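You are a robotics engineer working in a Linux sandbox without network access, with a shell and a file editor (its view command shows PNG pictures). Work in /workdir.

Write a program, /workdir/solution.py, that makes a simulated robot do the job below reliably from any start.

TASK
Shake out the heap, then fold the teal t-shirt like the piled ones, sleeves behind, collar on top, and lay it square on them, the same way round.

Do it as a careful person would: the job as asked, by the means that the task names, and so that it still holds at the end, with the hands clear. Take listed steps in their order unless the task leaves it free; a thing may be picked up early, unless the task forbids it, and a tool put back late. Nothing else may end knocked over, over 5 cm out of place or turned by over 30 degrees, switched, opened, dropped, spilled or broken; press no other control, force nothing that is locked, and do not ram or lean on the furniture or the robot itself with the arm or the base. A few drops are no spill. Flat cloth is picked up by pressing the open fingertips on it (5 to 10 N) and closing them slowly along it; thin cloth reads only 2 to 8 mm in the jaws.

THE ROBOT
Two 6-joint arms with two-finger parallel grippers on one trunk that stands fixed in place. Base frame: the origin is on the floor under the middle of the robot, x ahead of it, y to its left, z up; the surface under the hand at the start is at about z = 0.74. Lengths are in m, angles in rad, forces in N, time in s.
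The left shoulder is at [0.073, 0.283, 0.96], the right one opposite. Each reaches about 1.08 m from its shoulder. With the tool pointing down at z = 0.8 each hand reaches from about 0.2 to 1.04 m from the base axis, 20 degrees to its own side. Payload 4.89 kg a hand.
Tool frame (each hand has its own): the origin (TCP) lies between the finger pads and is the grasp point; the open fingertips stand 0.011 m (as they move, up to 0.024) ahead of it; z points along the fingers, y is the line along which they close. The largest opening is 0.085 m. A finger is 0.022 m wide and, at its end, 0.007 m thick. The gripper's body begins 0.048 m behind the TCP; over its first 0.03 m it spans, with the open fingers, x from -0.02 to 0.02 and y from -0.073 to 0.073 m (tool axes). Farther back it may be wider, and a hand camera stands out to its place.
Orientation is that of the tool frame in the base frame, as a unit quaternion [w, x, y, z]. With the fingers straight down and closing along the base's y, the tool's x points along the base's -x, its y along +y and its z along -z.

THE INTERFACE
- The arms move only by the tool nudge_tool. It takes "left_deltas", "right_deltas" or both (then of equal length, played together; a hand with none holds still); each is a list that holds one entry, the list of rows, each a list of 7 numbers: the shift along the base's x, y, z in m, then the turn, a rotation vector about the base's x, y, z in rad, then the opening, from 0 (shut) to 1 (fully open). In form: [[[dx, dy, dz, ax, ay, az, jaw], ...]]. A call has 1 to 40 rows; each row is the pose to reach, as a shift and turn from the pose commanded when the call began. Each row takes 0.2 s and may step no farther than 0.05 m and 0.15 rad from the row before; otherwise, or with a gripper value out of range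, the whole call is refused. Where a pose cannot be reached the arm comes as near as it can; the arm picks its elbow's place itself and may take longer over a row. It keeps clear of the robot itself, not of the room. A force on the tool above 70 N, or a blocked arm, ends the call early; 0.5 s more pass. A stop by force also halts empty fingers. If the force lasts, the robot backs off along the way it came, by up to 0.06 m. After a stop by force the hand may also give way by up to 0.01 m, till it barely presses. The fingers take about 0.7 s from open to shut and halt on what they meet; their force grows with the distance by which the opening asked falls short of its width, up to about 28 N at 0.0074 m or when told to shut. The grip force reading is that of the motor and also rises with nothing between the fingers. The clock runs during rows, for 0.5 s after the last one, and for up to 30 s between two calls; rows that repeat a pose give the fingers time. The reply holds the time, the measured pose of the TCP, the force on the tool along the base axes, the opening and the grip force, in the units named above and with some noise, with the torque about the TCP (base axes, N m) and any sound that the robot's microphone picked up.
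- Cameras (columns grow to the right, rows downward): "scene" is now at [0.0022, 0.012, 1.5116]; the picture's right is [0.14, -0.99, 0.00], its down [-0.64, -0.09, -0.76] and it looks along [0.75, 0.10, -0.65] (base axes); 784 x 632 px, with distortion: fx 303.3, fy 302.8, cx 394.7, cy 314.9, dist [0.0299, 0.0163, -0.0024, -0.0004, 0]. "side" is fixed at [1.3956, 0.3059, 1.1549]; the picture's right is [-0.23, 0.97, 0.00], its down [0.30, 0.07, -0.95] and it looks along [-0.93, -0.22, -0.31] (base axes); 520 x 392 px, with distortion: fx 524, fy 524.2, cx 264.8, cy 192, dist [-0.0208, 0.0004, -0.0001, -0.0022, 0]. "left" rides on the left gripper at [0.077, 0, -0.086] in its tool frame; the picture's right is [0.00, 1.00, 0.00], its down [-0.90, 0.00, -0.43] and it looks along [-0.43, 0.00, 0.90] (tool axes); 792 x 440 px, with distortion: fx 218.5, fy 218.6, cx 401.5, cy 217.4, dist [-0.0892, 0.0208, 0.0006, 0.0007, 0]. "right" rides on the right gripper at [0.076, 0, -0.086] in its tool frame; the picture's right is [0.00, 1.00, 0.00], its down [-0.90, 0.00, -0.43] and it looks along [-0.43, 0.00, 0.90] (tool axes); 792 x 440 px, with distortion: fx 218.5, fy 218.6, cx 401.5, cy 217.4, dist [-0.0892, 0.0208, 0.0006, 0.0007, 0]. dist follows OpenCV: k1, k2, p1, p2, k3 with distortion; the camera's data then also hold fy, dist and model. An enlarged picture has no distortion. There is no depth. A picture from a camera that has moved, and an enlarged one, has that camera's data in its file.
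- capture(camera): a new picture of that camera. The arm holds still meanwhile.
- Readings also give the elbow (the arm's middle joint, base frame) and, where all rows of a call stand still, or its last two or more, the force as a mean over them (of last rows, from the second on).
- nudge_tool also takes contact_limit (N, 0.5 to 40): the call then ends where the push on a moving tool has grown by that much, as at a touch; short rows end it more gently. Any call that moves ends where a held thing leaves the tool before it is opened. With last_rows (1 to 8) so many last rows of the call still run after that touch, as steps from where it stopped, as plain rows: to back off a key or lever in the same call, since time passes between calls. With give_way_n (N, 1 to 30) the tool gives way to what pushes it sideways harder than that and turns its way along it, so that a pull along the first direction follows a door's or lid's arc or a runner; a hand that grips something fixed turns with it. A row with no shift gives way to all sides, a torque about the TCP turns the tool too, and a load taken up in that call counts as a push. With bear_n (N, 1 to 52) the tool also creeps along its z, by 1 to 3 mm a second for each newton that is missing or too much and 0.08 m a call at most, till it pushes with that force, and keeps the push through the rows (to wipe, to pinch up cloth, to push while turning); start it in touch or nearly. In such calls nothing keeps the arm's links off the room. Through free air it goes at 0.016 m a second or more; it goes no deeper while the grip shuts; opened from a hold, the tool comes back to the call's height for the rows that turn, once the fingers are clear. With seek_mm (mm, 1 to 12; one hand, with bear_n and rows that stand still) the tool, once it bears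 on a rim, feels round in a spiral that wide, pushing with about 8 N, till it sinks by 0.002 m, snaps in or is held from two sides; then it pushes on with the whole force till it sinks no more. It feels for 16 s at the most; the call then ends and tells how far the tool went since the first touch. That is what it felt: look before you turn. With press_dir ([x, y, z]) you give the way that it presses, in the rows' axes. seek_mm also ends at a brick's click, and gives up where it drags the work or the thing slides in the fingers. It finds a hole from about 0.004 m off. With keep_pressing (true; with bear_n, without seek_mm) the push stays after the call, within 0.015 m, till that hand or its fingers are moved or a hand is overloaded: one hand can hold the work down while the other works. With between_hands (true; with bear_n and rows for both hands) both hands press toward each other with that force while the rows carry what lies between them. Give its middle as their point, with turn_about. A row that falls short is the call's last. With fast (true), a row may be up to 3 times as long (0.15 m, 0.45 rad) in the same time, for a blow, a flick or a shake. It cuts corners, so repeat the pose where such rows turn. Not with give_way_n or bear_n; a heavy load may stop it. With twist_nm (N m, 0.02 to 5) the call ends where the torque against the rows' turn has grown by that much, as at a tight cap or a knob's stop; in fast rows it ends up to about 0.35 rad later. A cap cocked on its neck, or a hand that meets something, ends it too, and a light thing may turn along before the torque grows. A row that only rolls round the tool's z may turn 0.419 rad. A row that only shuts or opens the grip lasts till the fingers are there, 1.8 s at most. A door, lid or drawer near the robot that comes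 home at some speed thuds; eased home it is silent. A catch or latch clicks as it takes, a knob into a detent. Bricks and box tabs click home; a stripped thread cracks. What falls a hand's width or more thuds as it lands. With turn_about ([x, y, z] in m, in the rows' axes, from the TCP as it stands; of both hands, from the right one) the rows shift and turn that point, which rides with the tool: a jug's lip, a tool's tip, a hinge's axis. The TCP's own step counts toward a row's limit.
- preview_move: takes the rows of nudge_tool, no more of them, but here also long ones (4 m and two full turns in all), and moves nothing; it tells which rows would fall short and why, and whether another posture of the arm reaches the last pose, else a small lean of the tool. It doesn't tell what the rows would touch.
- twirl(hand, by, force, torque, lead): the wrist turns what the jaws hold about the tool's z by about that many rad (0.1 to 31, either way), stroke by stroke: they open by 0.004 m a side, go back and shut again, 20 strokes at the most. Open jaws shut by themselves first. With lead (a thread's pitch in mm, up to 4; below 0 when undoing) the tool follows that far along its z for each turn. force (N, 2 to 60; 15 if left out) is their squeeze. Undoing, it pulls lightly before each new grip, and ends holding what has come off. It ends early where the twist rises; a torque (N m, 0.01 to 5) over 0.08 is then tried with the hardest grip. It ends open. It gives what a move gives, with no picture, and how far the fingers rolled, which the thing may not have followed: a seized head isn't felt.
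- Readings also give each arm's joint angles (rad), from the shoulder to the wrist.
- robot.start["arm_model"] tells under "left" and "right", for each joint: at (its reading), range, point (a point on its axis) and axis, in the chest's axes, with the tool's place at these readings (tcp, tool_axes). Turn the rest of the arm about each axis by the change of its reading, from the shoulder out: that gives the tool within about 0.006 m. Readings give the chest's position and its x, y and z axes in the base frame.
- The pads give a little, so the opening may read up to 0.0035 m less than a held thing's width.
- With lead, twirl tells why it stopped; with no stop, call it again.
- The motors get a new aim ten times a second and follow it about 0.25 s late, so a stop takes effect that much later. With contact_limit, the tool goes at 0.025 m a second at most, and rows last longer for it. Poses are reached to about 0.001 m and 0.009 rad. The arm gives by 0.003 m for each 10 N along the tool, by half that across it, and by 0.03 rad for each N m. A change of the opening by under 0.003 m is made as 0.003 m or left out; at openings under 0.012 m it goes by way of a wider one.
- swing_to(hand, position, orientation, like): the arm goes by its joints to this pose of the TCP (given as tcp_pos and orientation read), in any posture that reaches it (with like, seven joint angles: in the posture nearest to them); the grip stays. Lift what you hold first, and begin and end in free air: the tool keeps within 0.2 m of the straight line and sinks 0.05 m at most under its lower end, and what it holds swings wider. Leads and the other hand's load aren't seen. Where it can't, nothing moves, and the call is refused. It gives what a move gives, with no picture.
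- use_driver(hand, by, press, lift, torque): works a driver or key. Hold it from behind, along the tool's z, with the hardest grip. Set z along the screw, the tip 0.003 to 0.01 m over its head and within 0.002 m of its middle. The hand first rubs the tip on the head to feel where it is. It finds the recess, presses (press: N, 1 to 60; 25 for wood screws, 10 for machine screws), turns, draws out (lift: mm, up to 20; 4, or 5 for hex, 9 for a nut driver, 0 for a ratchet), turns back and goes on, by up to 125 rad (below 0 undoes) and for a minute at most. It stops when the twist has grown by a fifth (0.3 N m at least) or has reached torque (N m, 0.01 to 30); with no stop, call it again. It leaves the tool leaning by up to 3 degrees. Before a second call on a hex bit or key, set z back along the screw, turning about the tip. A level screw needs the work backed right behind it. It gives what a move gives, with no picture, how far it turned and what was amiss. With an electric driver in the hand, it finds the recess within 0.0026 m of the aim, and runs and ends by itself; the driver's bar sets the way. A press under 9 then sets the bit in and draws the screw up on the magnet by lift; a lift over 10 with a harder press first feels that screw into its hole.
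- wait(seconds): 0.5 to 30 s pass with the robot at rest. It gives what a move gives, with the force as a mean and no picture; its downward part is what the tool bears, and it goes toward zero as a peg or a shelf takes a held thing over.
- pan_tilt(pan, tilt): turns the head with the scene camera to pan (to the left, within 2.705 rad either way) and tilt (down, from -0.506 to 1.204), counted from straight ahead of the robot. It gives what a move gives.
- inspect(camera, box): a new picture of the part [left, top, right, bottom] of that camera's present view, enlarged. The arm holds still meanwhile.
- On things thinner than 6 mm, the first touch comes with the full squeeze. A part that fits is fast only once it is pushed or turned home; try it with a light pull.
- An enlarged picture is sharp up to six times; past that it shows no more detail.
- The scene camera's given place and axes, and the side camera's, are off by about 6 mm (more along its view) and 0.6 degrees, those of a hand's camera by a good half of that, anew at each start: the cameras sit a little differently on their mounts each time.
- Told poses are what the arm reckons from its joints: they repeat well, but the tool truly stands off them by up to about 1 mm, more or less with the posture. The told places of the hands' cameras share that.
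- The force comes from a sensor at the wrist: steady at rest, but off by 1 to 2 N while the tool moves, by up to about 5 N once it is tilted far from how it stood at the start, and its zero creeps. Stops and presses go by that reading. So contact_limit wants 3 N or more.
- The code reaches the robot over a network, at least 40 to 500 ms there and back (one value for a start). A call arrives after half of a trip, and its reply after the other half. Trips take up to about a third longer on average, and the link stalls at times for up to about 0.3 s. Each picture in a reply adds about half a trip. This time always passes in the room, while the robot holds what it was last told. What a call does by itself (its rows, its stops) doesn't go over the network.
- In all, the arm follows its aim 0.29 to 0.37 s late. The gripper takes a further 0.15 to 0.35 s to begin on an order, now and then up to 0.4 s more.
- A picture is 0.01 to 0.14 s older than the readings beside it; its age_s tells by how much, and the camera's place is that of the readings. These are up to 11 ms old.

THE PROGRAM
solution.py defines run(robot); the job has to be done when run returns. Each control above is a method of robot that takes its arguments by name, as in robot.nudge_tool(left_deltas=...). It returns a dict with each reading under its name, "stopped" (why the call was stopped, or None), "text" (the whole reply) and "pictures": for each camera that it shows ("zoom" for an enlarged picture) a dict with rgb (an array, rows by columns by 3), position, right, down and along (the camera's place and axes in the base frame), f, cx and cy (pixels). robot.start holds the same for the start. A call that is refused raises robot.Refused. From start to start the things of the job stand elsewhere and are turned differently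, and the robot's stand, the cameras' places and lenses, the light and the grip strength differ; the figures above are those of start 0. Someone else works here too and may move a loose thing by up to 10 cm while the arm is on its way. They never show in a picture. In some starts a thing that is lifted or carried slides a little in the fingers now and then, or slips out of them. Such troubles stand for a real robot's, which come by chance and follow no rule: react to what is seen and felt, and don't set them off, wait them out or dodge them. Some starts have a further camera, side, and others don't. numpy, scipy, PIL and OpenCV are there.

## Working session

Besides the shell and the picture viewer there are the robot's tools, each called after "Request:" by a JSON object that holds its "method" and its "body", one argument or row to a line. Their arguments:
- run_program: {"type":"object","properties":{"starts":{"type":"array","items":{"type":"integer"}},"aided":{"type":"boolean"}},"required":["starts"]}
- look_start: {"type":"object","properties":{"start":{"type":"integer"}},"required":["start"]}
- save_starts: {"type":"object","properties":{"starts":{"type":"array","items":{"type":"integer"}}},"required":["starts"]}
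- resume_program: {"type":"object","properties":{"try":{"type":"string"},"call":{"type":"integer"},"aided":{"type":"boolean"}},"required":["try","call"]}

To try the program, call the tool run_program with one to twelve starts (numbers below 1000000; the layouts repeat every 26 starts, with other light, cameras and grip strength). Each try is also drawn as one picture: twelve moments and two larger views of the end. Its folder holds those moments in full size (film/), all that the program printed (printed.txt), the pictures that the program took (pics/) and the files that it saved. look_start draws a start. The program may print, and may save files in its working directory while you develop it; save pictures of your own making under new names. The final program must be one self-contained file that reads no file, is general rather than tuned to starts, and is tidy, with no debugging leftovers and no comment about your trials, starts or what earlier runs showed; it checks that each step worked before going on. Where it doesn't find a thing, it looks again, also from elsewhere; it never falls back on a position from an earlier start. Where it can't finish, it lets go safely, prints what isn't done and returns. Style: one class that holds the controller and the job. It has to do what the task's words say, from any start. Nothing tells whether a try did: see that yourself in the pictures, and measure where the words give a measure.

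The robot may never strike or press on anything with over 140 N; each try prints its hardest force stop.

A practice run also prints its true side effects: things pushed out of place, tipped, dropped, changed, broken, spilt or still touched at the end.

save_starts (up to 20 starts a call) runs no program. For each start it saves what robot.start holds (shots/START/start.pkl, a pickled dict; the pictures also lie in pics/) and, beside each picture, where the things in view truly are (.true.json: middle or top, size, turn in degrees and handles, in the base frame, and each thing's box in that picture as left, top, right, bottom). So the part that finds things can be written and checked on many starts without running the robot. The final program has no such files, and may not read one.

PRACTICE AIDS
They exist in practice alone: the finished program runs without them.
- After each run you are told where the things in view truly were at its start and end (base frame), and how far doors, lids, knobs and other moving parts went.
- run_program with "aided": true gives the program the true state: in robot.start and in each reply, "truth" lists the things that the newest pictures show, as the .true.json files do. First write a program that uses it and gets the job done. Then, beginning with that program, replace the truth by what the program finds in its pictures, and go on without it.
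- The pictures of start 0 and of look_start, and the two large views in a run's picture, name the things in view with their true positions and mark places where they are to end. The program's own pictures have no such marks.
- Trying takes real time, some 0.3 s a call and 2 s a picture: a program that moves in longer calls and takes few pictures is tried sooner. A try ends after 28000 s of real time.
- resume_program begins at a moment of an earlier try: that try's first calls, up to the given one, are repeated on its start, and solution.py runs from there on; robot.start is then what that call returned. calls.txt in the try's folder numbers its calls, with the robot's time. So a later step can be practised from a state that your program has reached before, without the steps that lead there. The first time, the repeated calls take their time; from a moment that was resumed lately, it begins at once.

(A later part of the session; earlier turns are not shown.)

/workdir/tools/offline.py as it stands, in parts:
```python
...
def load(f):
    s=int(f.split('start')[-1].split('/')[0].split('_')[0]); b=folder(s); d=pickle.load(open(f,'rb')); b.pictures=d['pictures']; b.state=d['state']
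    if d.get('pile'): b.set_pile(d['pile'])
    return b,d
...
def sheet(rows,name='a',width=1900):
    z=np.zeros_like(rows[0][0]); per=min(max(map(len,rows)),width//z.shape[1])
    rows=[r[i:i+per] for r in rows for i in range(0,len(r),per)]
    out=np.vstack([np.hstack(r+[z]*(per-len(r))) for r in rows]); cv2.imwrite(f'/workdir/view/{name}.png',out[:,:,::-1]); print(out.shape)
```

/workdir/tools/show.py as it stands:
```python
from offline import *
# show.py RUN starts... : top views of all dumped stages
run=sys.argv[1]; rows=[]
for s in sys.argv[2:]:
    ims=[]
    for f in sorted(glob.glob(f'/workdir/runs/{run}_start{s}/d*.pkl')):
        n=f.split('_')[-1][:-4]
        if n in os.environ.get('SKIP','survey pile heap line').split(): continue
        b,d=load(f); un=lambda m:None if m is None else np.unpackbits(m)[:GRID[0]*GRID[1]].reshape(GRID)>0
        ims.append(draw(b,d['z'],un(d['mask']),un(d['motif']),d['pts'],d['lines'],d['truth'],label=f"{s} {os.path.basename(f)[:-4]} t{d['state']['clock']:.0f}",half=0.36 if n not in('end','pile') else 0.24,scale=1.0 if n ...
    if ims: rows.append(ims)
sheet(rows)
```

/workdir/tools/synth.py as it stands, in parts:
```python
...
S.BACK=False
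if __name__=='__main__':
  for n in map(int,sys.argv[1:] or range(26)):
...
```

View /workdir/view/b.png

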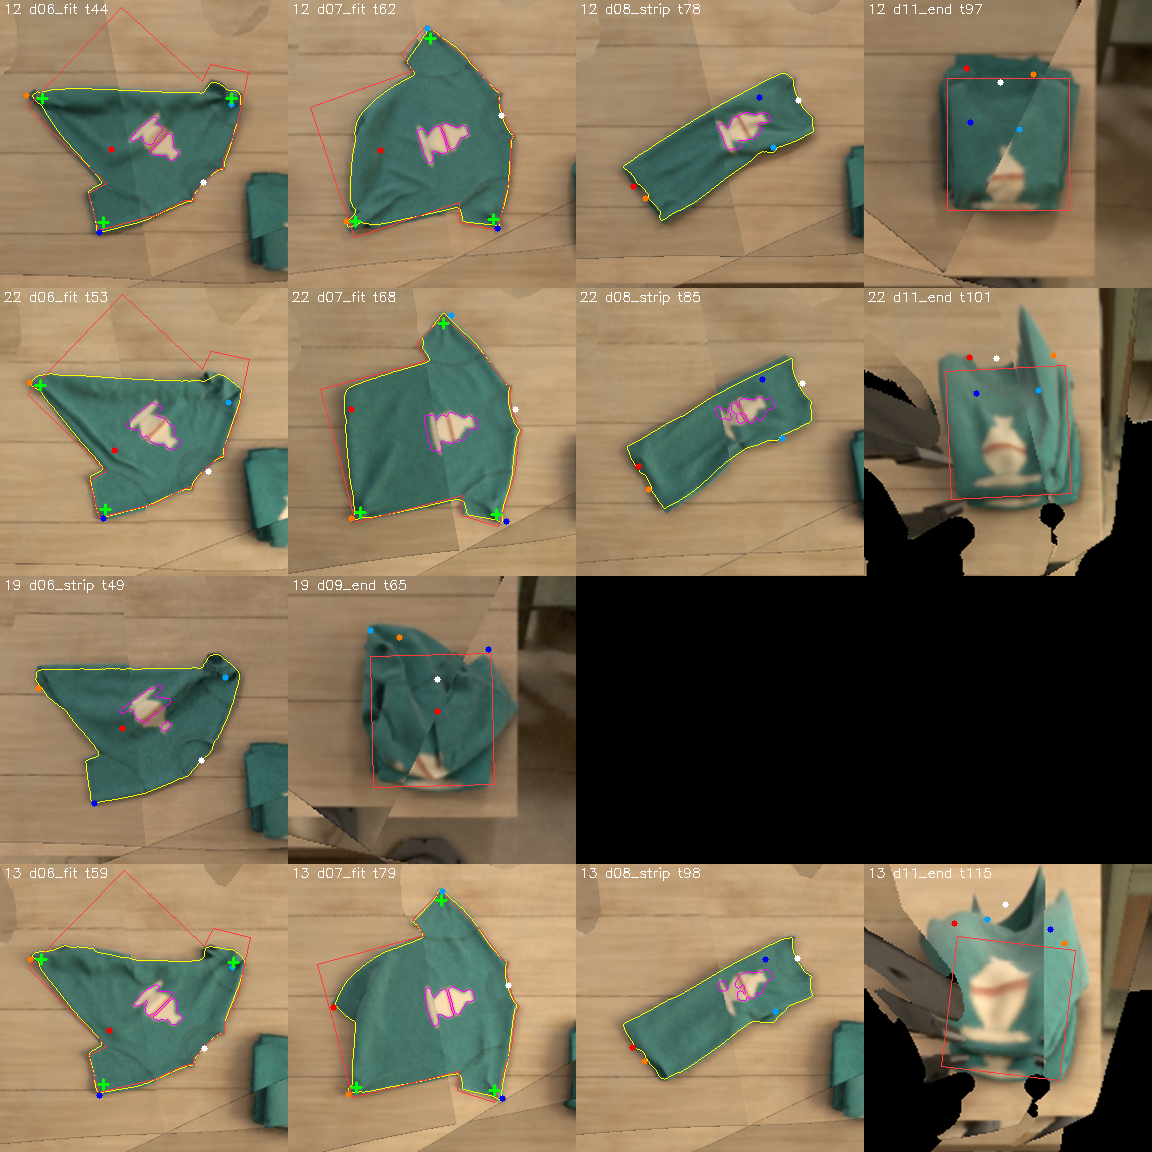

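View /workdir/view/a.png

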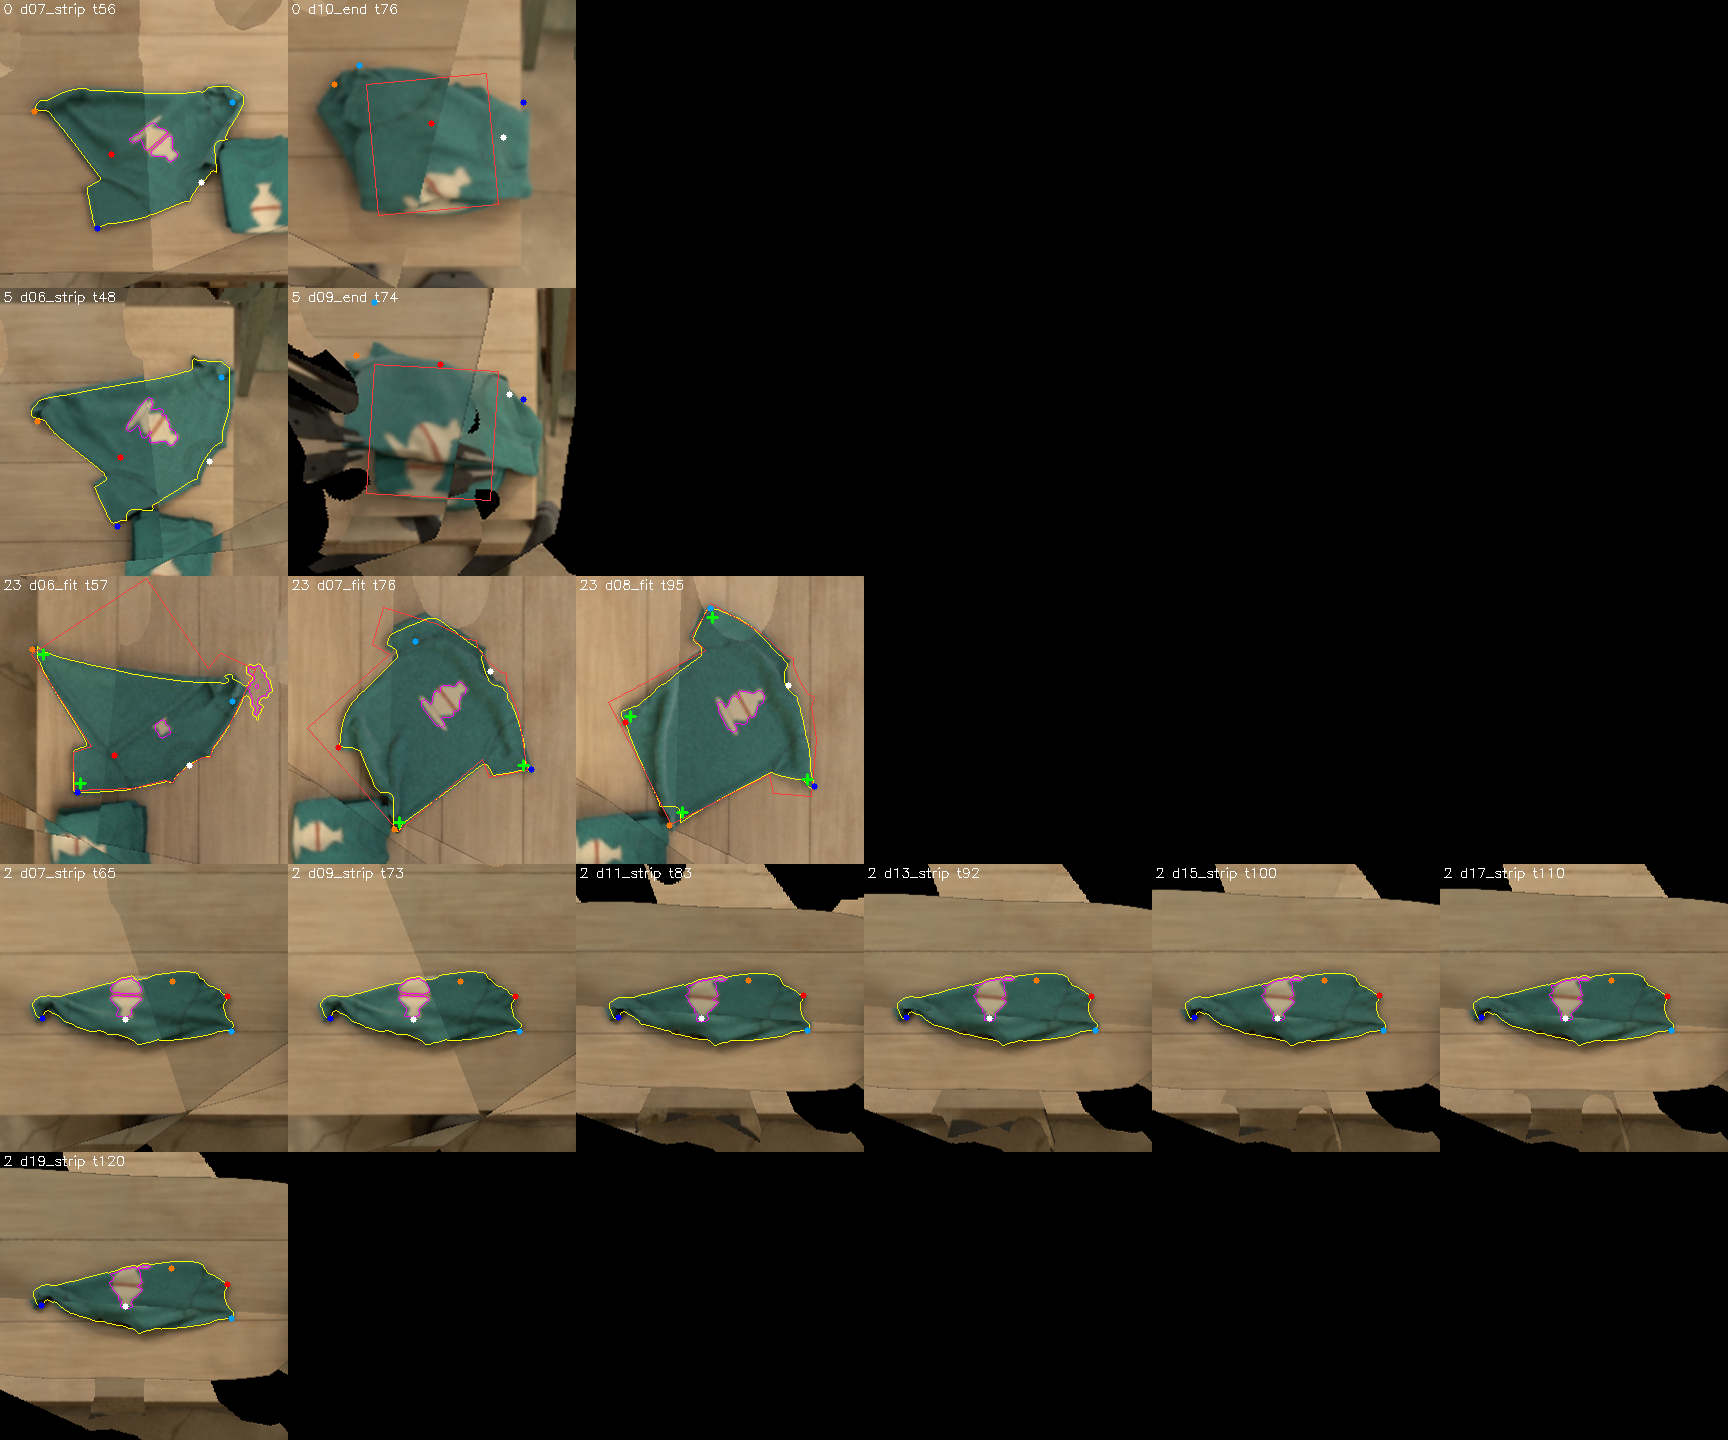

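```bash
cd /workdir/tools; python3 show.py 005 1 3 9 20; cd ..; cut -c1-250 runs/005_start12/log.txt
```

```text
(1152, 1152, 3)
{'jaw': 0.55, 'force': 7.0, 'rows': 5, 'wiggle': 0.001, 'lean2': 0.0, 'lean3': 0.0, 'reverse': 0.0, 'single': False, 'top': 0.232, 'limit': 120}
  [1] nudge n=2  cpu 0.6 real 2 t=1.3 l [0.689, 0.06, 1.14] w0.0853 F[0, 0, 0] | r [0.607, -0.331, 1.14] w0.0853 F[0, 0, 0]
   truth survey open 0.18 [[0.595, 0.034, 0.742], [0.674, 0.054, 0.741], [0.693, -0.07, 0.741], [0.615, 0.102, 0.743]] [0.768, -0.023, 0.742] top 0.869
  [5] nudge n=3  cpu 0.3 real 2 t=3.3 l [0.591, -0.158, 1.041] w0.0853 F[0, 0, 0] | r [0.472, -0.388, 1.04] w0.0853 F[0, 0, 0]
pile {'middle': [0.532, -0.273], 'width': 0.203, 'length': 0.219, 'turn': 0.0, 'filled': 0.988, 'z': 0.761, 'top': 0.769}
   truth pile open 0.18 [[0.595, 0.034, 0.742], [0.674, 0.054, 0.741], [0.693, -0.07, 0.741], [0.615, 0.102, 0.743]] [0.768, -0.023, 0.742] top 0.869
  [9] nudge n=4  cpu 0.3 real 2 t=5.5 l [0.72, 0.184, 1.139] w0.0853 F[0, 0, 0] | r [0.734, -0.117, 1.138] w0.0853 F[0, 0, 0]
   truth heap open 0.18 [[0.595, 0.034, 0.742], [0.674, 0.054, 0.741], [0.693, -0.07, 0.741], [0.615, 0.102, 0.743]] [0.768, -0.023, 0.742] top 0.869
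  [13] nudge n=12  cpu 0.1 real 74 t=10.1 l [0.667, 0.038, 0.801] w0.0252 F[0, 0, 0] | r [0.598, -0.312, 1.142] w0.0853 F[0, 0, 0]
 ('site', (0.07998333321412404, ([0.57, 0.38]), 0.0, 0.14874999105930328))
  [14] nudge n=18  cpu 0.0 real 107 t=14.4 l [0.571, 0.38, 0.783] w0.0116 F[0, -2, 9] | r [0.599, -0.31, 1.14] w0.0853 F[-1, 0, 0]
  [15] nudge n=4  cpu 0.0 real 44 t=16.0 l [0.571, 0.38, 0.783] w0.0116 F[0, -2, 8] | r [0.57, 0.131, 1.14] w0.0853 F[0, 0, 0]
   truth line open 0.22 [[0.522, 0.237, 0.755], [0.567, 0.302, 0.747], [0.678, 0.245, 0.758], [0.472, 0.17, 0.751]] [0.695, 0.278, 0.742] top 0.833
  [18] nudge n=14  cpu 0.1 real 52 t=19.8 l [0.598, 0.311, 1.136] w0.0847 F[0, 0, 0] | r [0.477, 0.187, 0.764] w0.0469 F[0, 0, 1]
  [19] nudge n=9 {'bear_n': 7.0} cpu 0.0 real 54 t=23.4 l [0.598, 0.311, 1.136] w0.0847 F[0, 0, 0] | r [0.478, 0.188, 0.766] w0.0048 F[-1, -1, 8]
 ('site', (0.07060486548766563, ([ 0.81, -0.24]), 0.3490658503988659, 0.053677796591521165))
  [20] nudge n=25  cpu 0.1 real 101 t=29.3 l [0.594, 0.556, 1.14] w0.0847 F[0, 0, 0] | r [0.81, -0.241, 0.777] w0.0048 F[0, 1, 0]
  [21] nudge n=4  cpu 0.0 real 22 t=30.9 l [0.656, 0.182, 1.14] w0.0847 F[0, 0, 0] | r [0.81, -0.241, 0.777] w0.0048 F[0, 0, 0]
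   truth line open 0.39 [[0.84, 0.099, 0.744], [0.566, 0.19, 0.746], [0.735, 0.211, 0.741], [0.794, -0.243, 0.763]] [0.786, -0.052, 0.742] top 0.784
  [24] nudge n=5  cpu 0.1 real 23 t=32.8 l [0.577, 0.164, 0.764] w0.0473 F[0, 0, 1] | r [0.81, -0.241, 0.777] w0.0048 F[0, 0, 0]
  [25] nudge n=9 {'bear_n': 7.0} cpu 0.0 real 41 t=35.4 l [0.579, 0.164, 0.766] w0.0044 F[1, 0, 7] | r [0.81, -0.24, 0.777] w0.0048 F[0, 0, 0]
 ('site', (0.07810361889153898, ([0.83, 0.12]), 0.0, 0.06566550559158335))
  [26] nudge n=25  cpu 0.1 real 114 t=41.2 l [0.829, 0.358, 0.771] w0.0044 F[0, 0, 0] | r [0.83, -0.119, 0.775] w0.0048 F[-1, 0, 0]
  [27] nudge n=11  cpu 0.0 real 35 t=44.1 l [0.664, 0.268, 1.14] w0.0847 F[1, 0, -1] | r [0.717, -0.028, 1.139] w0.0853 F[0, 0, -1]
fit {'origin': [0.633, -0.064], 'axes': [[-0.727, 0.686], [-0.686, -0.727]], 'explained': 0.617, 'outside': 0.0, 'open': 0.694, 'front': 1.0}
   truth fit open 0.68 [[0.711, 0.171, 0.742], [0.847, 0.383, 0.744], [0.503, 0.2, 0.747], [0.824, -0.129, 0.778]] [0.63, -0.06, 0.742] top 0.781
  [31] nudge n=8  cpu 0.4 real 15 t=47.9 l [0.839, 0.343, 0.764] w0.0473 F[0, 0, 2] | r [0.527, 0.19, 0.765] w0.0473 F[0, 0, 1]
  [32] nudge n=9 {'bear_n': 7.0} cpu 0.0 real 52 t=51.2 l [0.839, 0.342, 0.766] w0.0048 F[-2, 0, 6] | r [0.528, 0.191, 0.766] w0.0041 F[0, 1, 7]
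 ('site', (0.07969305071183364, ([0.49, 0.2 ]), 0.0, 0.10251502404316404))
  [33] nudge n=28  cpu 0.1 real 121 t=57.9 l [0.49, 0.375, 0.772] w0.0041 F[0, -1, 1] | r [0.489, 0.024, 0.771] w0.0037 F[0, 1, 0]
  [34] nudge n=9  cpu 0.0 real 24 t=61.5 l [0.648, 0.344, 1.14] w0.0847 F[0, 0, 0] | r [0.699, 0.033, 1.139] w0.0853 F[0, 0, 0]
fit {'origin': [0.755, 0.01], 'axes': [[-0.945, -0.326], [0.326, -0.945]], 'explained': 0.683, 'outside': 0.0, 'open': 0.825, 'front': 1.0}
   truth fit open 0.81 [[0.664, 0.316, 0.742], [0.485, 0.401, 0.742], [0.468, 0.023, 0.753], [0.968, 0.197, 0.752]] [0.75, 0.012, 0.742] top 0.78
  [38] nudge n=7  cpu 0.4 real 10 t=64.2 l [0.524, 0.369, 0.766] w0.0473 F[0, 0, 3] | r [0.65, 0.003, 0.765] w0.0473 F[0, 0, 1]
  [39] nudge n=9 {'bear_n': 7.0} cpu 0.0 real 62 t=68.5 l [0.525, 0.368, 0.768] w0.0041 F[0, 1, 8] | r [0.65, 0.004, 0.766] w0.0031 F[0, 0, 6]
 ('site', (0.07735323959703358, ([0.59, 0.1 ]), 0.5235987755982988, 0.05798789135342797))
  [40] nudge n=31  cpu 0.1 real 95 t=75.3 l [0.497, 0.27, 0.77] w0.0041 F[1, 0, 2] | r [0.692, -0.065, 0.77] w0.0031 F[1, 1, 2]
  [41] nudge n=12  cpu 0.0 real 20 t=78.5 l [0.644, 0.298, 1.139] w0.0847 F[0, 0, 0] | r [0.709, 0.005, 1.138] w0.0847 F[0, 0, 0]
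strip {'mark': [0.696, 0.092], 'axes': [[0.511, -0.86], [0.86, 0.511]], 'collar': 0.169, 'hem': -0.296, 'edges': {1: ([-0.002,  0.079]), -1: ([ 0.026, -0.086])}, 'widths': [0.161, 0.172], 'ragged': 0.013, 'offset': 0.003}
   truth strip open 0.45 [[0.553, 0.365, 0.742], [0.524, 0.336, 0.748], [0.775, 0.049, 0.747], [0.651, 0.016, 0.741]] [0.768, -0.048, 0.742] top 0.776
   truth grips open 0.45 [[0.553, 0.365, 0.742], [0.524, 0.336, 0.748], [0.775, 0.049, 0.747], [0.651, 0.016, 0.741]] [0.768, -0.048, 0.742] top 0.776
 [(1.0344204260582117, 1.5707963267948966, {'left': ([ 0.716,  0.177,  0.765,  0.548, -0.145, -0.089,  0.55 ]), 'right': ([0.605, 0.11 , 0.765, 0.548, 0.145, 0.089, 0.55 ])}, 0.015331605134559619)]
  [45] nudge n=5  cpu 0.1 real 9 t=80.7 l [0.716, 0.176, 0.768] w0.0469 F[1, 0, 2] | r [0.605, 0.11, 0.77] w0.0473 F[0, 0, 1]
  [46] nudge n=9 {'bear_n': 7.0} cpu 0.0 real 44 t=83.2 l [0.718, 0.176, 0.769] w0.0054 F[0, -1, 6] | r [0.607, 0.111, 0.768] w0.0054 F[-2, -1, 8]
  [47] nudge n=20  cpu 0.0 real 75 t=87.8 l [0.699, -0.206, 1.048] w0.0048 F[0, 0, 0] | r [0.7, -0.338, 1.047] w0.0048 F[0, 0, -1]
   truth hang open 0.09 [[0.696, -0.223, 0.788], [0.697, -0.319, 0.793], [0.704, -0.218, 0.887], [0.689, -0.292, 0.89]] [0.746, -0.269, 0.823] top 1.047
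  [50] nudge n=13  cpu 0.0 real 142 t=91.3 l [0.428, -0.207, 0.806] w0.0048 F[-6, -1, 8] | r [0.428, -0.338, 0.806] w0.0048 F[-4, 1, 9]
  [51] nudge n=13  cpu 0.0 real 83 t=97.0 l [0.592, -0.156, 1.033] w0.0853 F[0, 0, 0] | r [0.473, -0.388, 1.034] w0.0853 F[0, 0, -1]
   truth end open 0.25 [[0.659, -0.203, 0.789], [0.65, -0.314, 0.788], [0.569, -0.21, 0.795], [0.557, -0.291, 0.787]] [0.635, -0.26, 0.788] top 0.816
```

View /workdir/view/a.png

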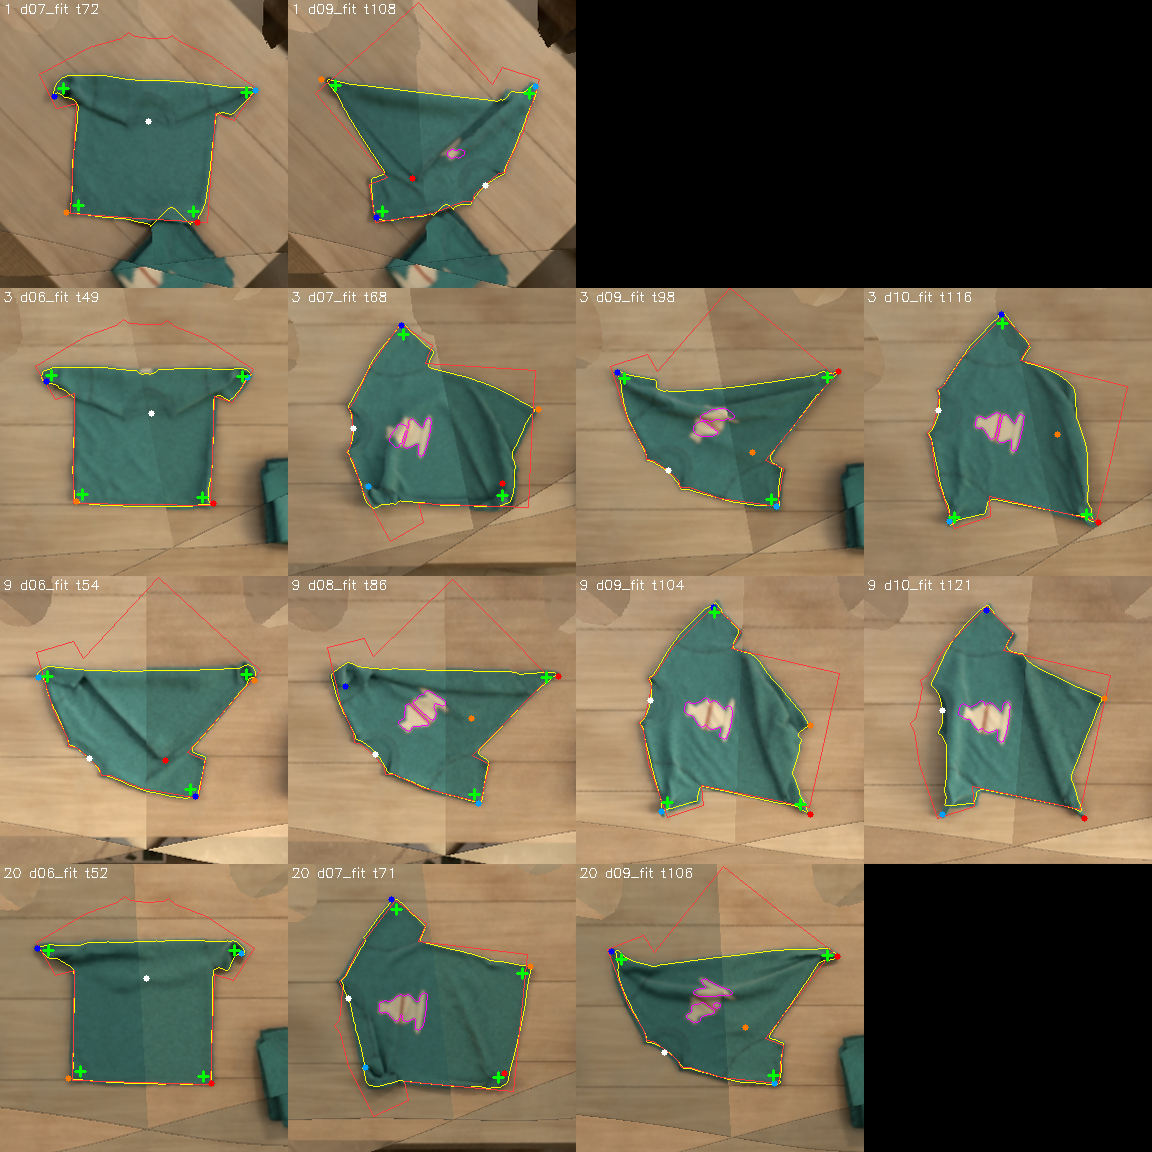

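View /workdir/runs/005_start12/film.png

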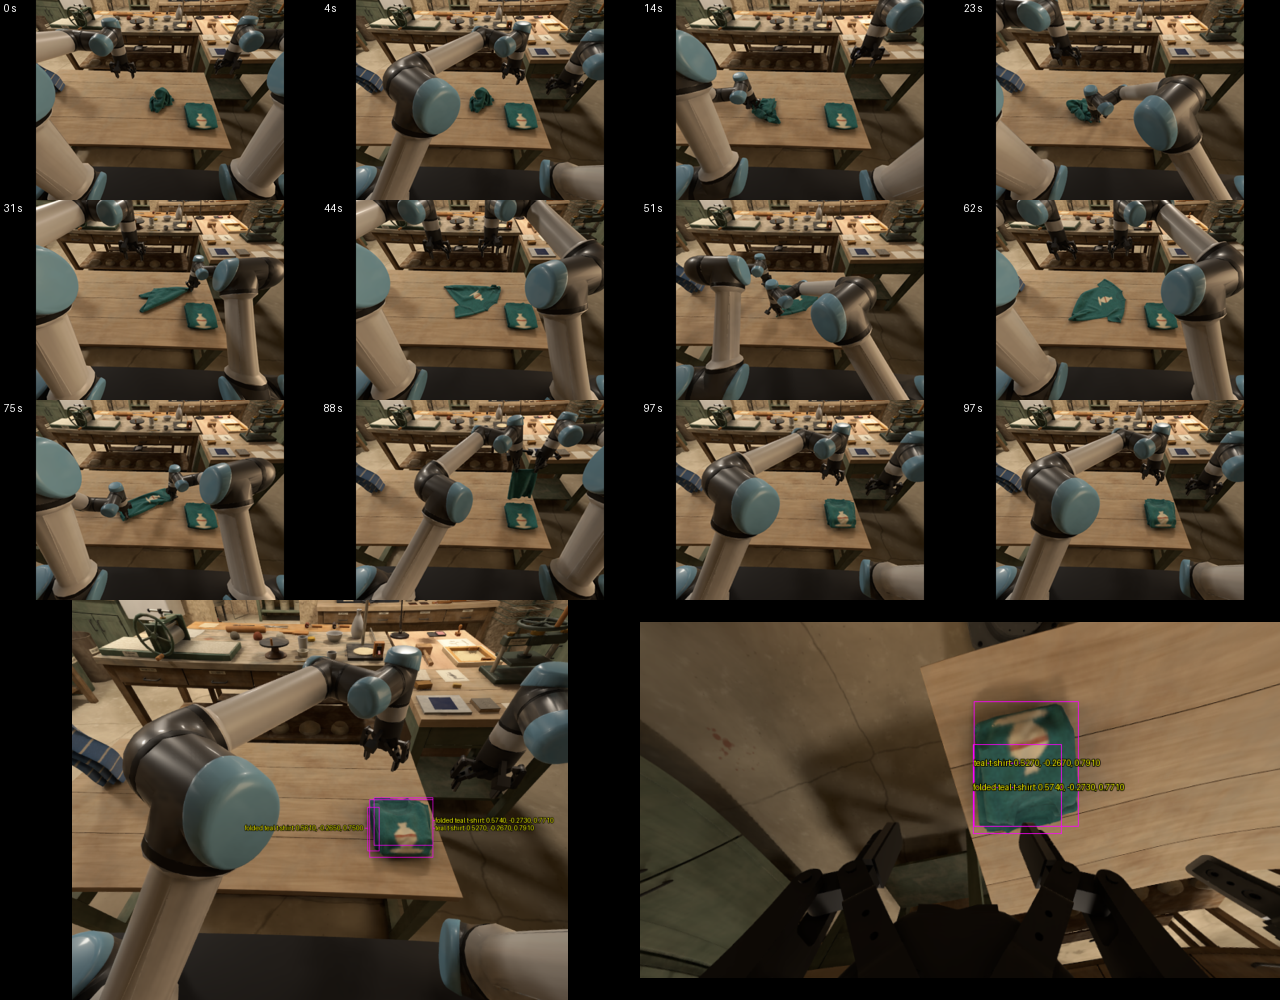

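```bash
cd /workdir; grep -h "^pile" runs/005_*/log.txt | cut -c1-200; grep -H -e trouble -e '  !' runs/005_*/log.txt | cut -c6-260; for s in 22 13; do tail -12 runs/005_start$s/log.txt | cut -c1-260; done; ls runs/005_start22 runs/005_start12
```

```text
pile {'middle': [0.671, -0.173], 'width': 0.201, 'length': 0.218, 'turn': 0.093, 'filled': 0.988, 'z': 0.762, 'top': 0.77}
pile {'middle': [0.496, -0.095], 'width': 0.197, 'length': 0.219, 'turn': -0.785, 'filled': 0.995, 'z': 0.77, 'top': 0.778}
pile {'middle': [0.532, -0.273], 'width': 0.203, 'length': 0.219, 'turn': 0.0, 'filled': 0.988, 'z': 0.761, 'top': 0.769}
pile {'middle': [0.51, -0.202], 'width': 0.199, 'length': 0.218, 'turn': -0.124, 'filled': 0.988, 'z': 0.771, 'top': 0.779}
pile {'middle': [0.567, -0.272], 'width': 0.201, 'length': 0.217, 'turn': 0.022, 'filled': 0.986, 'z': 0.769, 'top': 0.777}
pile {'middle': [0.477, -0.212], 'width': 0.206, 'length': 0.223, 'turn': -0.134, 'filled': 0.988, 'z': 0.759, 'top': 0.767}
pile {'middle': [0.561, -0.359], 'width': 0.203, 'length': 0.22, 'turn': 0.142, 'filled': 0.985, 'z': 0.764, 'top': 0.772}
pile {'middle': [0.564, -0.268], 'width': 0.201, 'length': 0.214, 'turn': 0.053, 'filled': 0.988, 'z': 0.777, 'top': 0.785}
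pile {'middle': [0.422, -0.206], 'width': 0.198, 'length': 0.227, 'turn': -1.571, 'filled': 0.98, 'z': 0.772, 'top': 0.78}
pile {'middle': [0.504, -0.21], 'width': 0.206, 'length': 0.224, 'turn': 0.071, 'filled': 0.988, 'z': 0.765, 'top': 0.773}
pile {'middle': [0.413, 0.136], 'width': 0.206, 'length': 0.216, 'turn': -0.062, 'filled': 0.992, 'z': 0.761, 'top': 0.769}
pile {'middle': [0.694, -0.488], 'width': 0.208, 'length': 0.219, 'turn': -0.222, 'filled': 0.99, 'z': 0.768, 'top': 0.776}
005_start0/log.txt:      ! stopped in row 4 (left hand): the held thing left the tool; the commanded pose is now the measured one
005_start0/log.txt: ('trouble', RuntimeError('stopped in row 4 (left hand): the held thing left the tool; the commanded pose is now the measured one'))
005_start13/log.txt:      ! right hand out of reach, approached as far as the arm can: row 12 (row 12: the arm would meet the robot's body; short by 0.004 m and 0.0 rad)
005_start13/log.txt:      ! right hand out of reach, approached as far as the arm can: row 1 (row 1: the arm would meet the robot's body; short by 0.01 m and 0.0 rad)
005_start2/log.txt:      ! left hand out of reach, approached as far as the arm can: row 8 (row 8: the arm would meet the other arm; short by 0.011 m and 0.017 rad)
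005_start2/log.txt:      ! right hand out of reach, approached as far as the arm can: row 8 (row 8: the arm would meet the other arm; short by 0.01 m and 0.07 rad)
005_start2/log.txt:      ! stops so far: 1
005_start2/log.txt:      ! stopped in row 9 (left hand): the arm was blocked (arm near the other arm); the commanded pose is now the measured one
005_start2/log.txt: ('trouble', RuntimeError('stopped in row 9 (left hand): the arm was blocked (arm near the other arm); the commanded pose is now the measured one'))
005_start2/log.txt:      ! stops so far: 1
005_start2/log.txt:      ! right hand out of reach, approached as far as the arm can: row 8 (row 8: the arm would meet the other arm; short by 0.003 m and 0.017 rad)
005_start2/log.txt:      ! stops so far: 1
005_start2/log.txt:      ! stops so far: 1
005_start2/log.txt: ('trouble', RuntimeError('the left hand holds no cloth'))
005_start2/log.txt:      ! right hand out of reach, approached as far as the arm can: row 6 (row 6: joint 3 at its end (1 is at the shoulder); short by 0.024 m and 0.0 rad)
005_start2/log.txt:      ! stops so far: 1
005_start2/log.txt:      ! right hand out of reach, approached as far as the arm can: row 1 (row 1: the arm would meet the other arm; short by 0.041 m and 0.017 rad)
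005_start2/log.txt:      ! stops so far: 1
005_start2/log.txt:      ! stops so far: 1
005_start2/log.txt: ('trouble', RuntimeError('the left hand holds no cloth'))
005_start2/log.txt:      ! right hand out of reach, approached as far as the arm can: row 5 (row 5: joint 3 at its end (1 is at the shoulder); short by 0.013 m and 0.0 rad)
005_start2/log.txt:      ! stops so far: 1
005_start2/log.txt:      ! right hand out of reach, approached as far as the arm can: row 1 (row 1: the arm would meet the other arm; short by 0.04 m and 0.017 rad)
005_start2/log.txt:      ! stops so far: 1
005_start2/log.txt:      ! stops so far: 1
005_start2/log.txt: ('trouble', RuntimeError('the left hand holds no cloth'))
005_start2/log.txt:      ! right hand out of reach, approached as far as the arm can: row 5 (row 5: joint 3 at its end (1 is at the shoulder); short by 0.013 m and 0.0 rad)
005_start2/log.txt:      ! stops so far: 1
005_start2/log.txt:      ! right hand out of reach, approached as far as the arm can: row 1 (row 1: the arm would meet the other arm; short by 0.044 m and 0.017 rad)
005_start2/log.txt:      ! stops so far: 1
005_start2/log.txt:      ! stops so far: 1
005_start2/log.txt: ('trouble', RuntimeError('the left hand holds no cloth'))
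005_start2/log.txt:      ! right hand out of reach, approached as far as the arm can: row 5 (row 5: joint 3 at its end (1 is at the shoulder); short by 0.012 m and 0.0 rad)
005_start2/log.txt:      ! stops so far: 1
005_start2/log.txt:      ! right hand out of reach, approached as far as the arm can: row 1 (row 1: the arm would meet the other arm; short by 0.053 m and 0.017 rad)
005_start2/log.txt:      ! stops so far: 1
005_start2/log.txt:      ! stops so far: 1
005_start2/log.txt: ('trouble', RuntimeError('the left hand holds no cloth'))
005_start2/log.txt:      ! right hand out of reach, approached as far as the arm can: row 5 (row 5: joint 3 at its end (1 is at the shoulder); short by 0.013 m and 0.0 rad)
005_start2/log.txt:      ! stops so far: 1
005_start2/log.txt:      ! right hand out of reach, approached as far as the arm can: row 1 (row 1: the arm would meet the other arm; short by 0.053 m and 0.017 rad)
005_start2/log.txt:      ! stops so far: 1
005_start2/log.txt:      ! stops so far: 1
005_start2/log.txt: ('trouble', RuntimeError('the left hand holds no cloth'))
005_start22/log.txt:      ! right hand out of reach, approached as far as the arm can: row 5 (row 5: the arm would meet the robot's body; short by 0.045 m and 0.0 rad)
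005_start23/log.txt:      ! left hand out of reach, approached as far as the arm can: row 29 (row 29: the arm would meet the other arm; short by 0.024 m and 0.07 rad)
005_start23/log.txt:      ! left hand out of reach, approached as far as the arm can: row 1 (row 1: the arm would meet the other arm; short by 0.015 m and 0.017 rad)
005_start23/log.txt: ('trouble', RuntimeError('the left hand holds no cloth'))
005_start23/log.txt: ('trouble', RuntimeError('the left hand holds no cloth'))
005_start5/log.txt:      ! left hand out of reach, approached as far as the arm can: row 10 (row 10: the arm would meet the robot's body; short by 0.011 m and 0.017 rad)
005_start5/log.txt:      ! left hand out of reach, approached as far as the arm can: row 1 (row 1: the arm would meet the robot's body; short by 0.015 m and 0.0 rad)
strip {'mark': [0.734, 0.105], 'axes': [[0.507, -0.862], [0.862, 0.507]], 'collar': 0.157, 'hem': -0.311, 'edges': {1: ([-0.019,  0.068]), -1: ([ 0.024, -0.094])}, 'widths': [0.157, 0.175], 'ragged': 0.013, 'offset': 0.013}
   truth strip open 0.47 [[0.594, 0.378, 0.742], [0.535, 0.351, 0.745], [0.812, 0.066, 0.751], [0.664, 0.016, 0.741]] [0.802, -0.032, 0.742] top 0.773
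   truth grips open 0.47 [[0.594, 0.378, 0.742], [0.535, 0.351, 0.745], [0.812, 0.066, 0.751], [0.664, 0.016, 0.741]] [0.802, -0.032, 0.742] top 0.773
 [(1.0396062838979496, 1.623379377254075, {'left': ([ 0.741,  0.195,  0.765,  0.533, -0.146, -0.086,  0.55 ]), 'right': ([0.629, 0.13 , 0.765, 0.533, 0.146, 0.086, 0.55 ])}, 0.014747861064527822)]
  [45] nudge n=5  cpu 0.2 real 11 t=87.4 l [0.741, 0.196, 0.768] w0.0472 F[0, -1, 2] | r [0.628, 0.13, 0.769] w0.0472 F[0, 0, 1]
  [46] nudge n=9 {'bear_n': 5.0} cpu 0.0 real 53 t=90.5 l [0.742, 0.196, 0.769] w0.0068 F[0, -1, 7] | r [0.63, 0.131, 0.769] w0.0076 F[-1, 0, 5]
  [47] nudge n=20  cpu 0.0 real 72 t=95.2 l [0.73, -0.192, 1.064] w0.0061 F[0, 1, 0] | r [0.737, -0.325, 1.064] w0.0068 F[0, 0, 0]
   truth hang open 0.1 [[0.733, -0.215, 0.818], [0.72, -0.327, 0.81], [0.753, -0.209, 0.891], [0.739, -0.312, 0.886]] [0.757, -0.248, 0.829] top 1.064
  [50] nudge n=13  cpu 0.0 real 75 t=99.5 l [0.459, -0.208, 0.816] w0.0058 F[2, 1, 1] | r [0.466, -0.338, 0.817] w0.0065 F[0, 0, 1]
  [51] nudge n=13  cpu 0.0 real 28 t=101.2 l [0.43, -0.2, 0.867] w0.0295 F[2, 1, 0] | r [0.464, -0.339, 0.831] w0.0295 F[-1, 0, 1]
      ! right hand out of reach, approached as far as the arm can: row 5 (row 5: the arm would meet the robot's body; short by 0.045 m and 0.0 rad)
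   truth end open 0.27 [[0.689, -0.203, 0.78], [0.693, -0.342, 0.787], [0.63, -0.214, 0.799], [0.634, -0.317, 0.789]] [0.688, -0.248, 0.79] top 0.828
   truth strip open 0.44 [[0.577, 0.395, 0.742], [0.543, 0.366, 0.742], [0.797, 0.064, 0.745], [0.668, 0.039, 0.741]] [0.799, -0.018, 0.742] top 0.776
   truth grips open 0.44 [[0.577, 0.395, 0.742], [0.543, 0.366, 0.742], [0.797, 0.064, 0.745], [0.668, 0.039, 0.741]] [0.799, -0.018, 0.742] top 0.776
 [(1.0677087530532834, 1.4464413263070561, {'left': ([ 0.733,  0.199,  0.767,  0.516, -0.148, -0.084,  0.35 ]), 'right': ([0.622, 0.138, 0.767, 0.516, 0.148, 0.084, 0.35 ])}, 0.011689469346974644), (3.0172376531019527, 4.588033979896849, {'left': ([0.622, 0.13
  [45] nudge n=5  cpu 0.1 real 8 t=101.3 l [0.733, 0.199, 0.772] w0.0296 F[0, 0, 2] | r [0.621, 0.138, 0.771] w0.03 F[0, -1, 0]
  [46] nudge n=8 {'bear_n': 7.0} cpu 0.0 real 35 t=103.9 l [0.733, 0.199, 0.769] w0.0027 F[2, 0, 6] | r [0.624, 0.14, 0.768] w0.0024 F[1, -1, 6]
  [47] nudge n=20  cpu 0.0 real 58 t=108.8 l [0.683, -0.16, 1.057] w0.0024 F[1, 0, 0] | r [0.667, -0.287, 1.057] w0.0024 F[0, 0, 0]
   truth hang open 0.15 [[0.651, -0.109, 0.781], [0.62, -0.318, 0.786], [0.675, -0.263, 0.809], [0.659, -0.166, 0.801]] [0.721, -0.207, 0.781] top 1.046
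  [50] nudge n=13  cpu 0.0 real 52 t=113.3 l [0.431, -0.128, 0.819] w0.0024 F[1, -1, 1] | r [0.419, -0.255, 0.82] w0.0024 F[-1, -1, 0]
      ! right hand out of reach, approached as far as the arm can: row 12 (row 12: the arm would meet the robot's body; short by 0.004 m and 0.0 rad)
  [51] nudge n=13  cpu 0.0 real 24 t=115.1 l [0.423, -0.127, 0.819] w0.0144 F[0, -1, 1] | r [0.419, -0.255, 0.82] w0.0152 F[-1, -1, 0]
      ! right hand out of reach, approached as far as the arm can: row 1 (row 1: the arm would meet the robot's body; short by 0.01 m and 0.0 rad)
   truth end open 0.3 [[0.652, -0.112, 0.742], [0.618, -0.296, 0.749], [0.642, -0.273, 0.766], [0.658, -0.168, 0.758]] [0.683, -0.197, 0.777] top 0.826
runs/005_start12:
c10_hang_scene.png
c10_hang_side.png
c11_end_side.png
calls.txt
d01_survey.pkl
d02_pile.pkl
d03_heap.pkl
d04_line.pkl
d05_line.pkl
d06_fit.pkl
d07_fit.pkl
d08_strip.pkl
d11_end.pkl
film
film.png
log.txt
pics
printed.txt
solution.py
table.npz

runs/005_start22:
c10_hang_scene.png
c10_hang_side.png
c11_end_side.png
calls.txt
d01_survey.pkl
d02_pile.pkl
d03_heap.pkl
d04_line.pkl
d05_line.pkl
d06_fit.pkl
d07_fit.pkl
d08_strip.pkl
d11_end.pkl
film
film.png
log.txt
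pics
printed.txt
solution.py
table.npz
```

```bash
cd /workdir; cat > tools/crop.py <<'EOF'
from offline import *
# crop.py files... : crops round the teal cloth, enlarged
def crop(rgb,size=380,pad=25):
    r,g,b=np.moveaxis(rgb.astype(float)+1,-1,0); t=((g>1.25*r)&(b>1.0*r)&(g>0.99*b)&(g>25)).astype(np.uint8); t=cv2.morphologyEx(t,cv2.MORPH_OPEN,np.ones((5,5),np.uint8))
    n,l,st,_=cv2.connectedComponentsWithStats(cv2.dilate(t,np.ones((15,15),np.uint8))); k=1+st[1:,4].argmax(); x,y,w,h=st[k,:4]; s=max(w,h)/2+pad; cx,cy=x+w/2,y+h/2
    M=np.array([[size/2/s,0,size/2-cx*size/2/s],[0,size/2/s,size/2-cy*size/2/s]]); return (255*(cv2.warpAffine(rgb,M,(size,size),flags=cv2.INTER_CUBIC)/255.)**0.75).astype(np.uint8)
if __name__=='__main__':
    ims=[]
    for f in sys.argv[1:]:
        for rgb in ([p['rgb'] for c,p in pickle.load(open(f,'rb'))['pictures'].items() if c!='scene'] if f.endswith('pkl') else [cv2.imread(f)[:,:,::-1]]):
            im=crop(rgb); cv2.putText(im,f.split('start')[-1],(3,13),0,.45,(255,255,255),1); ims.append(im)
    sheet([ims])
EOF
cd tools; R=../runs/005_start; python3 crop.py ${R}12/c10*.png ${R}12/c11* ${R}12/d11_end.pkl ${R}22/c10*.png ${R}22/c11* ${R}12/d08_strip.pkl ${R}13/c10*.png ${R}13/c11* ${R}12/d02_pile.pkl
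```

```text
(1140, 1900, 3)
```

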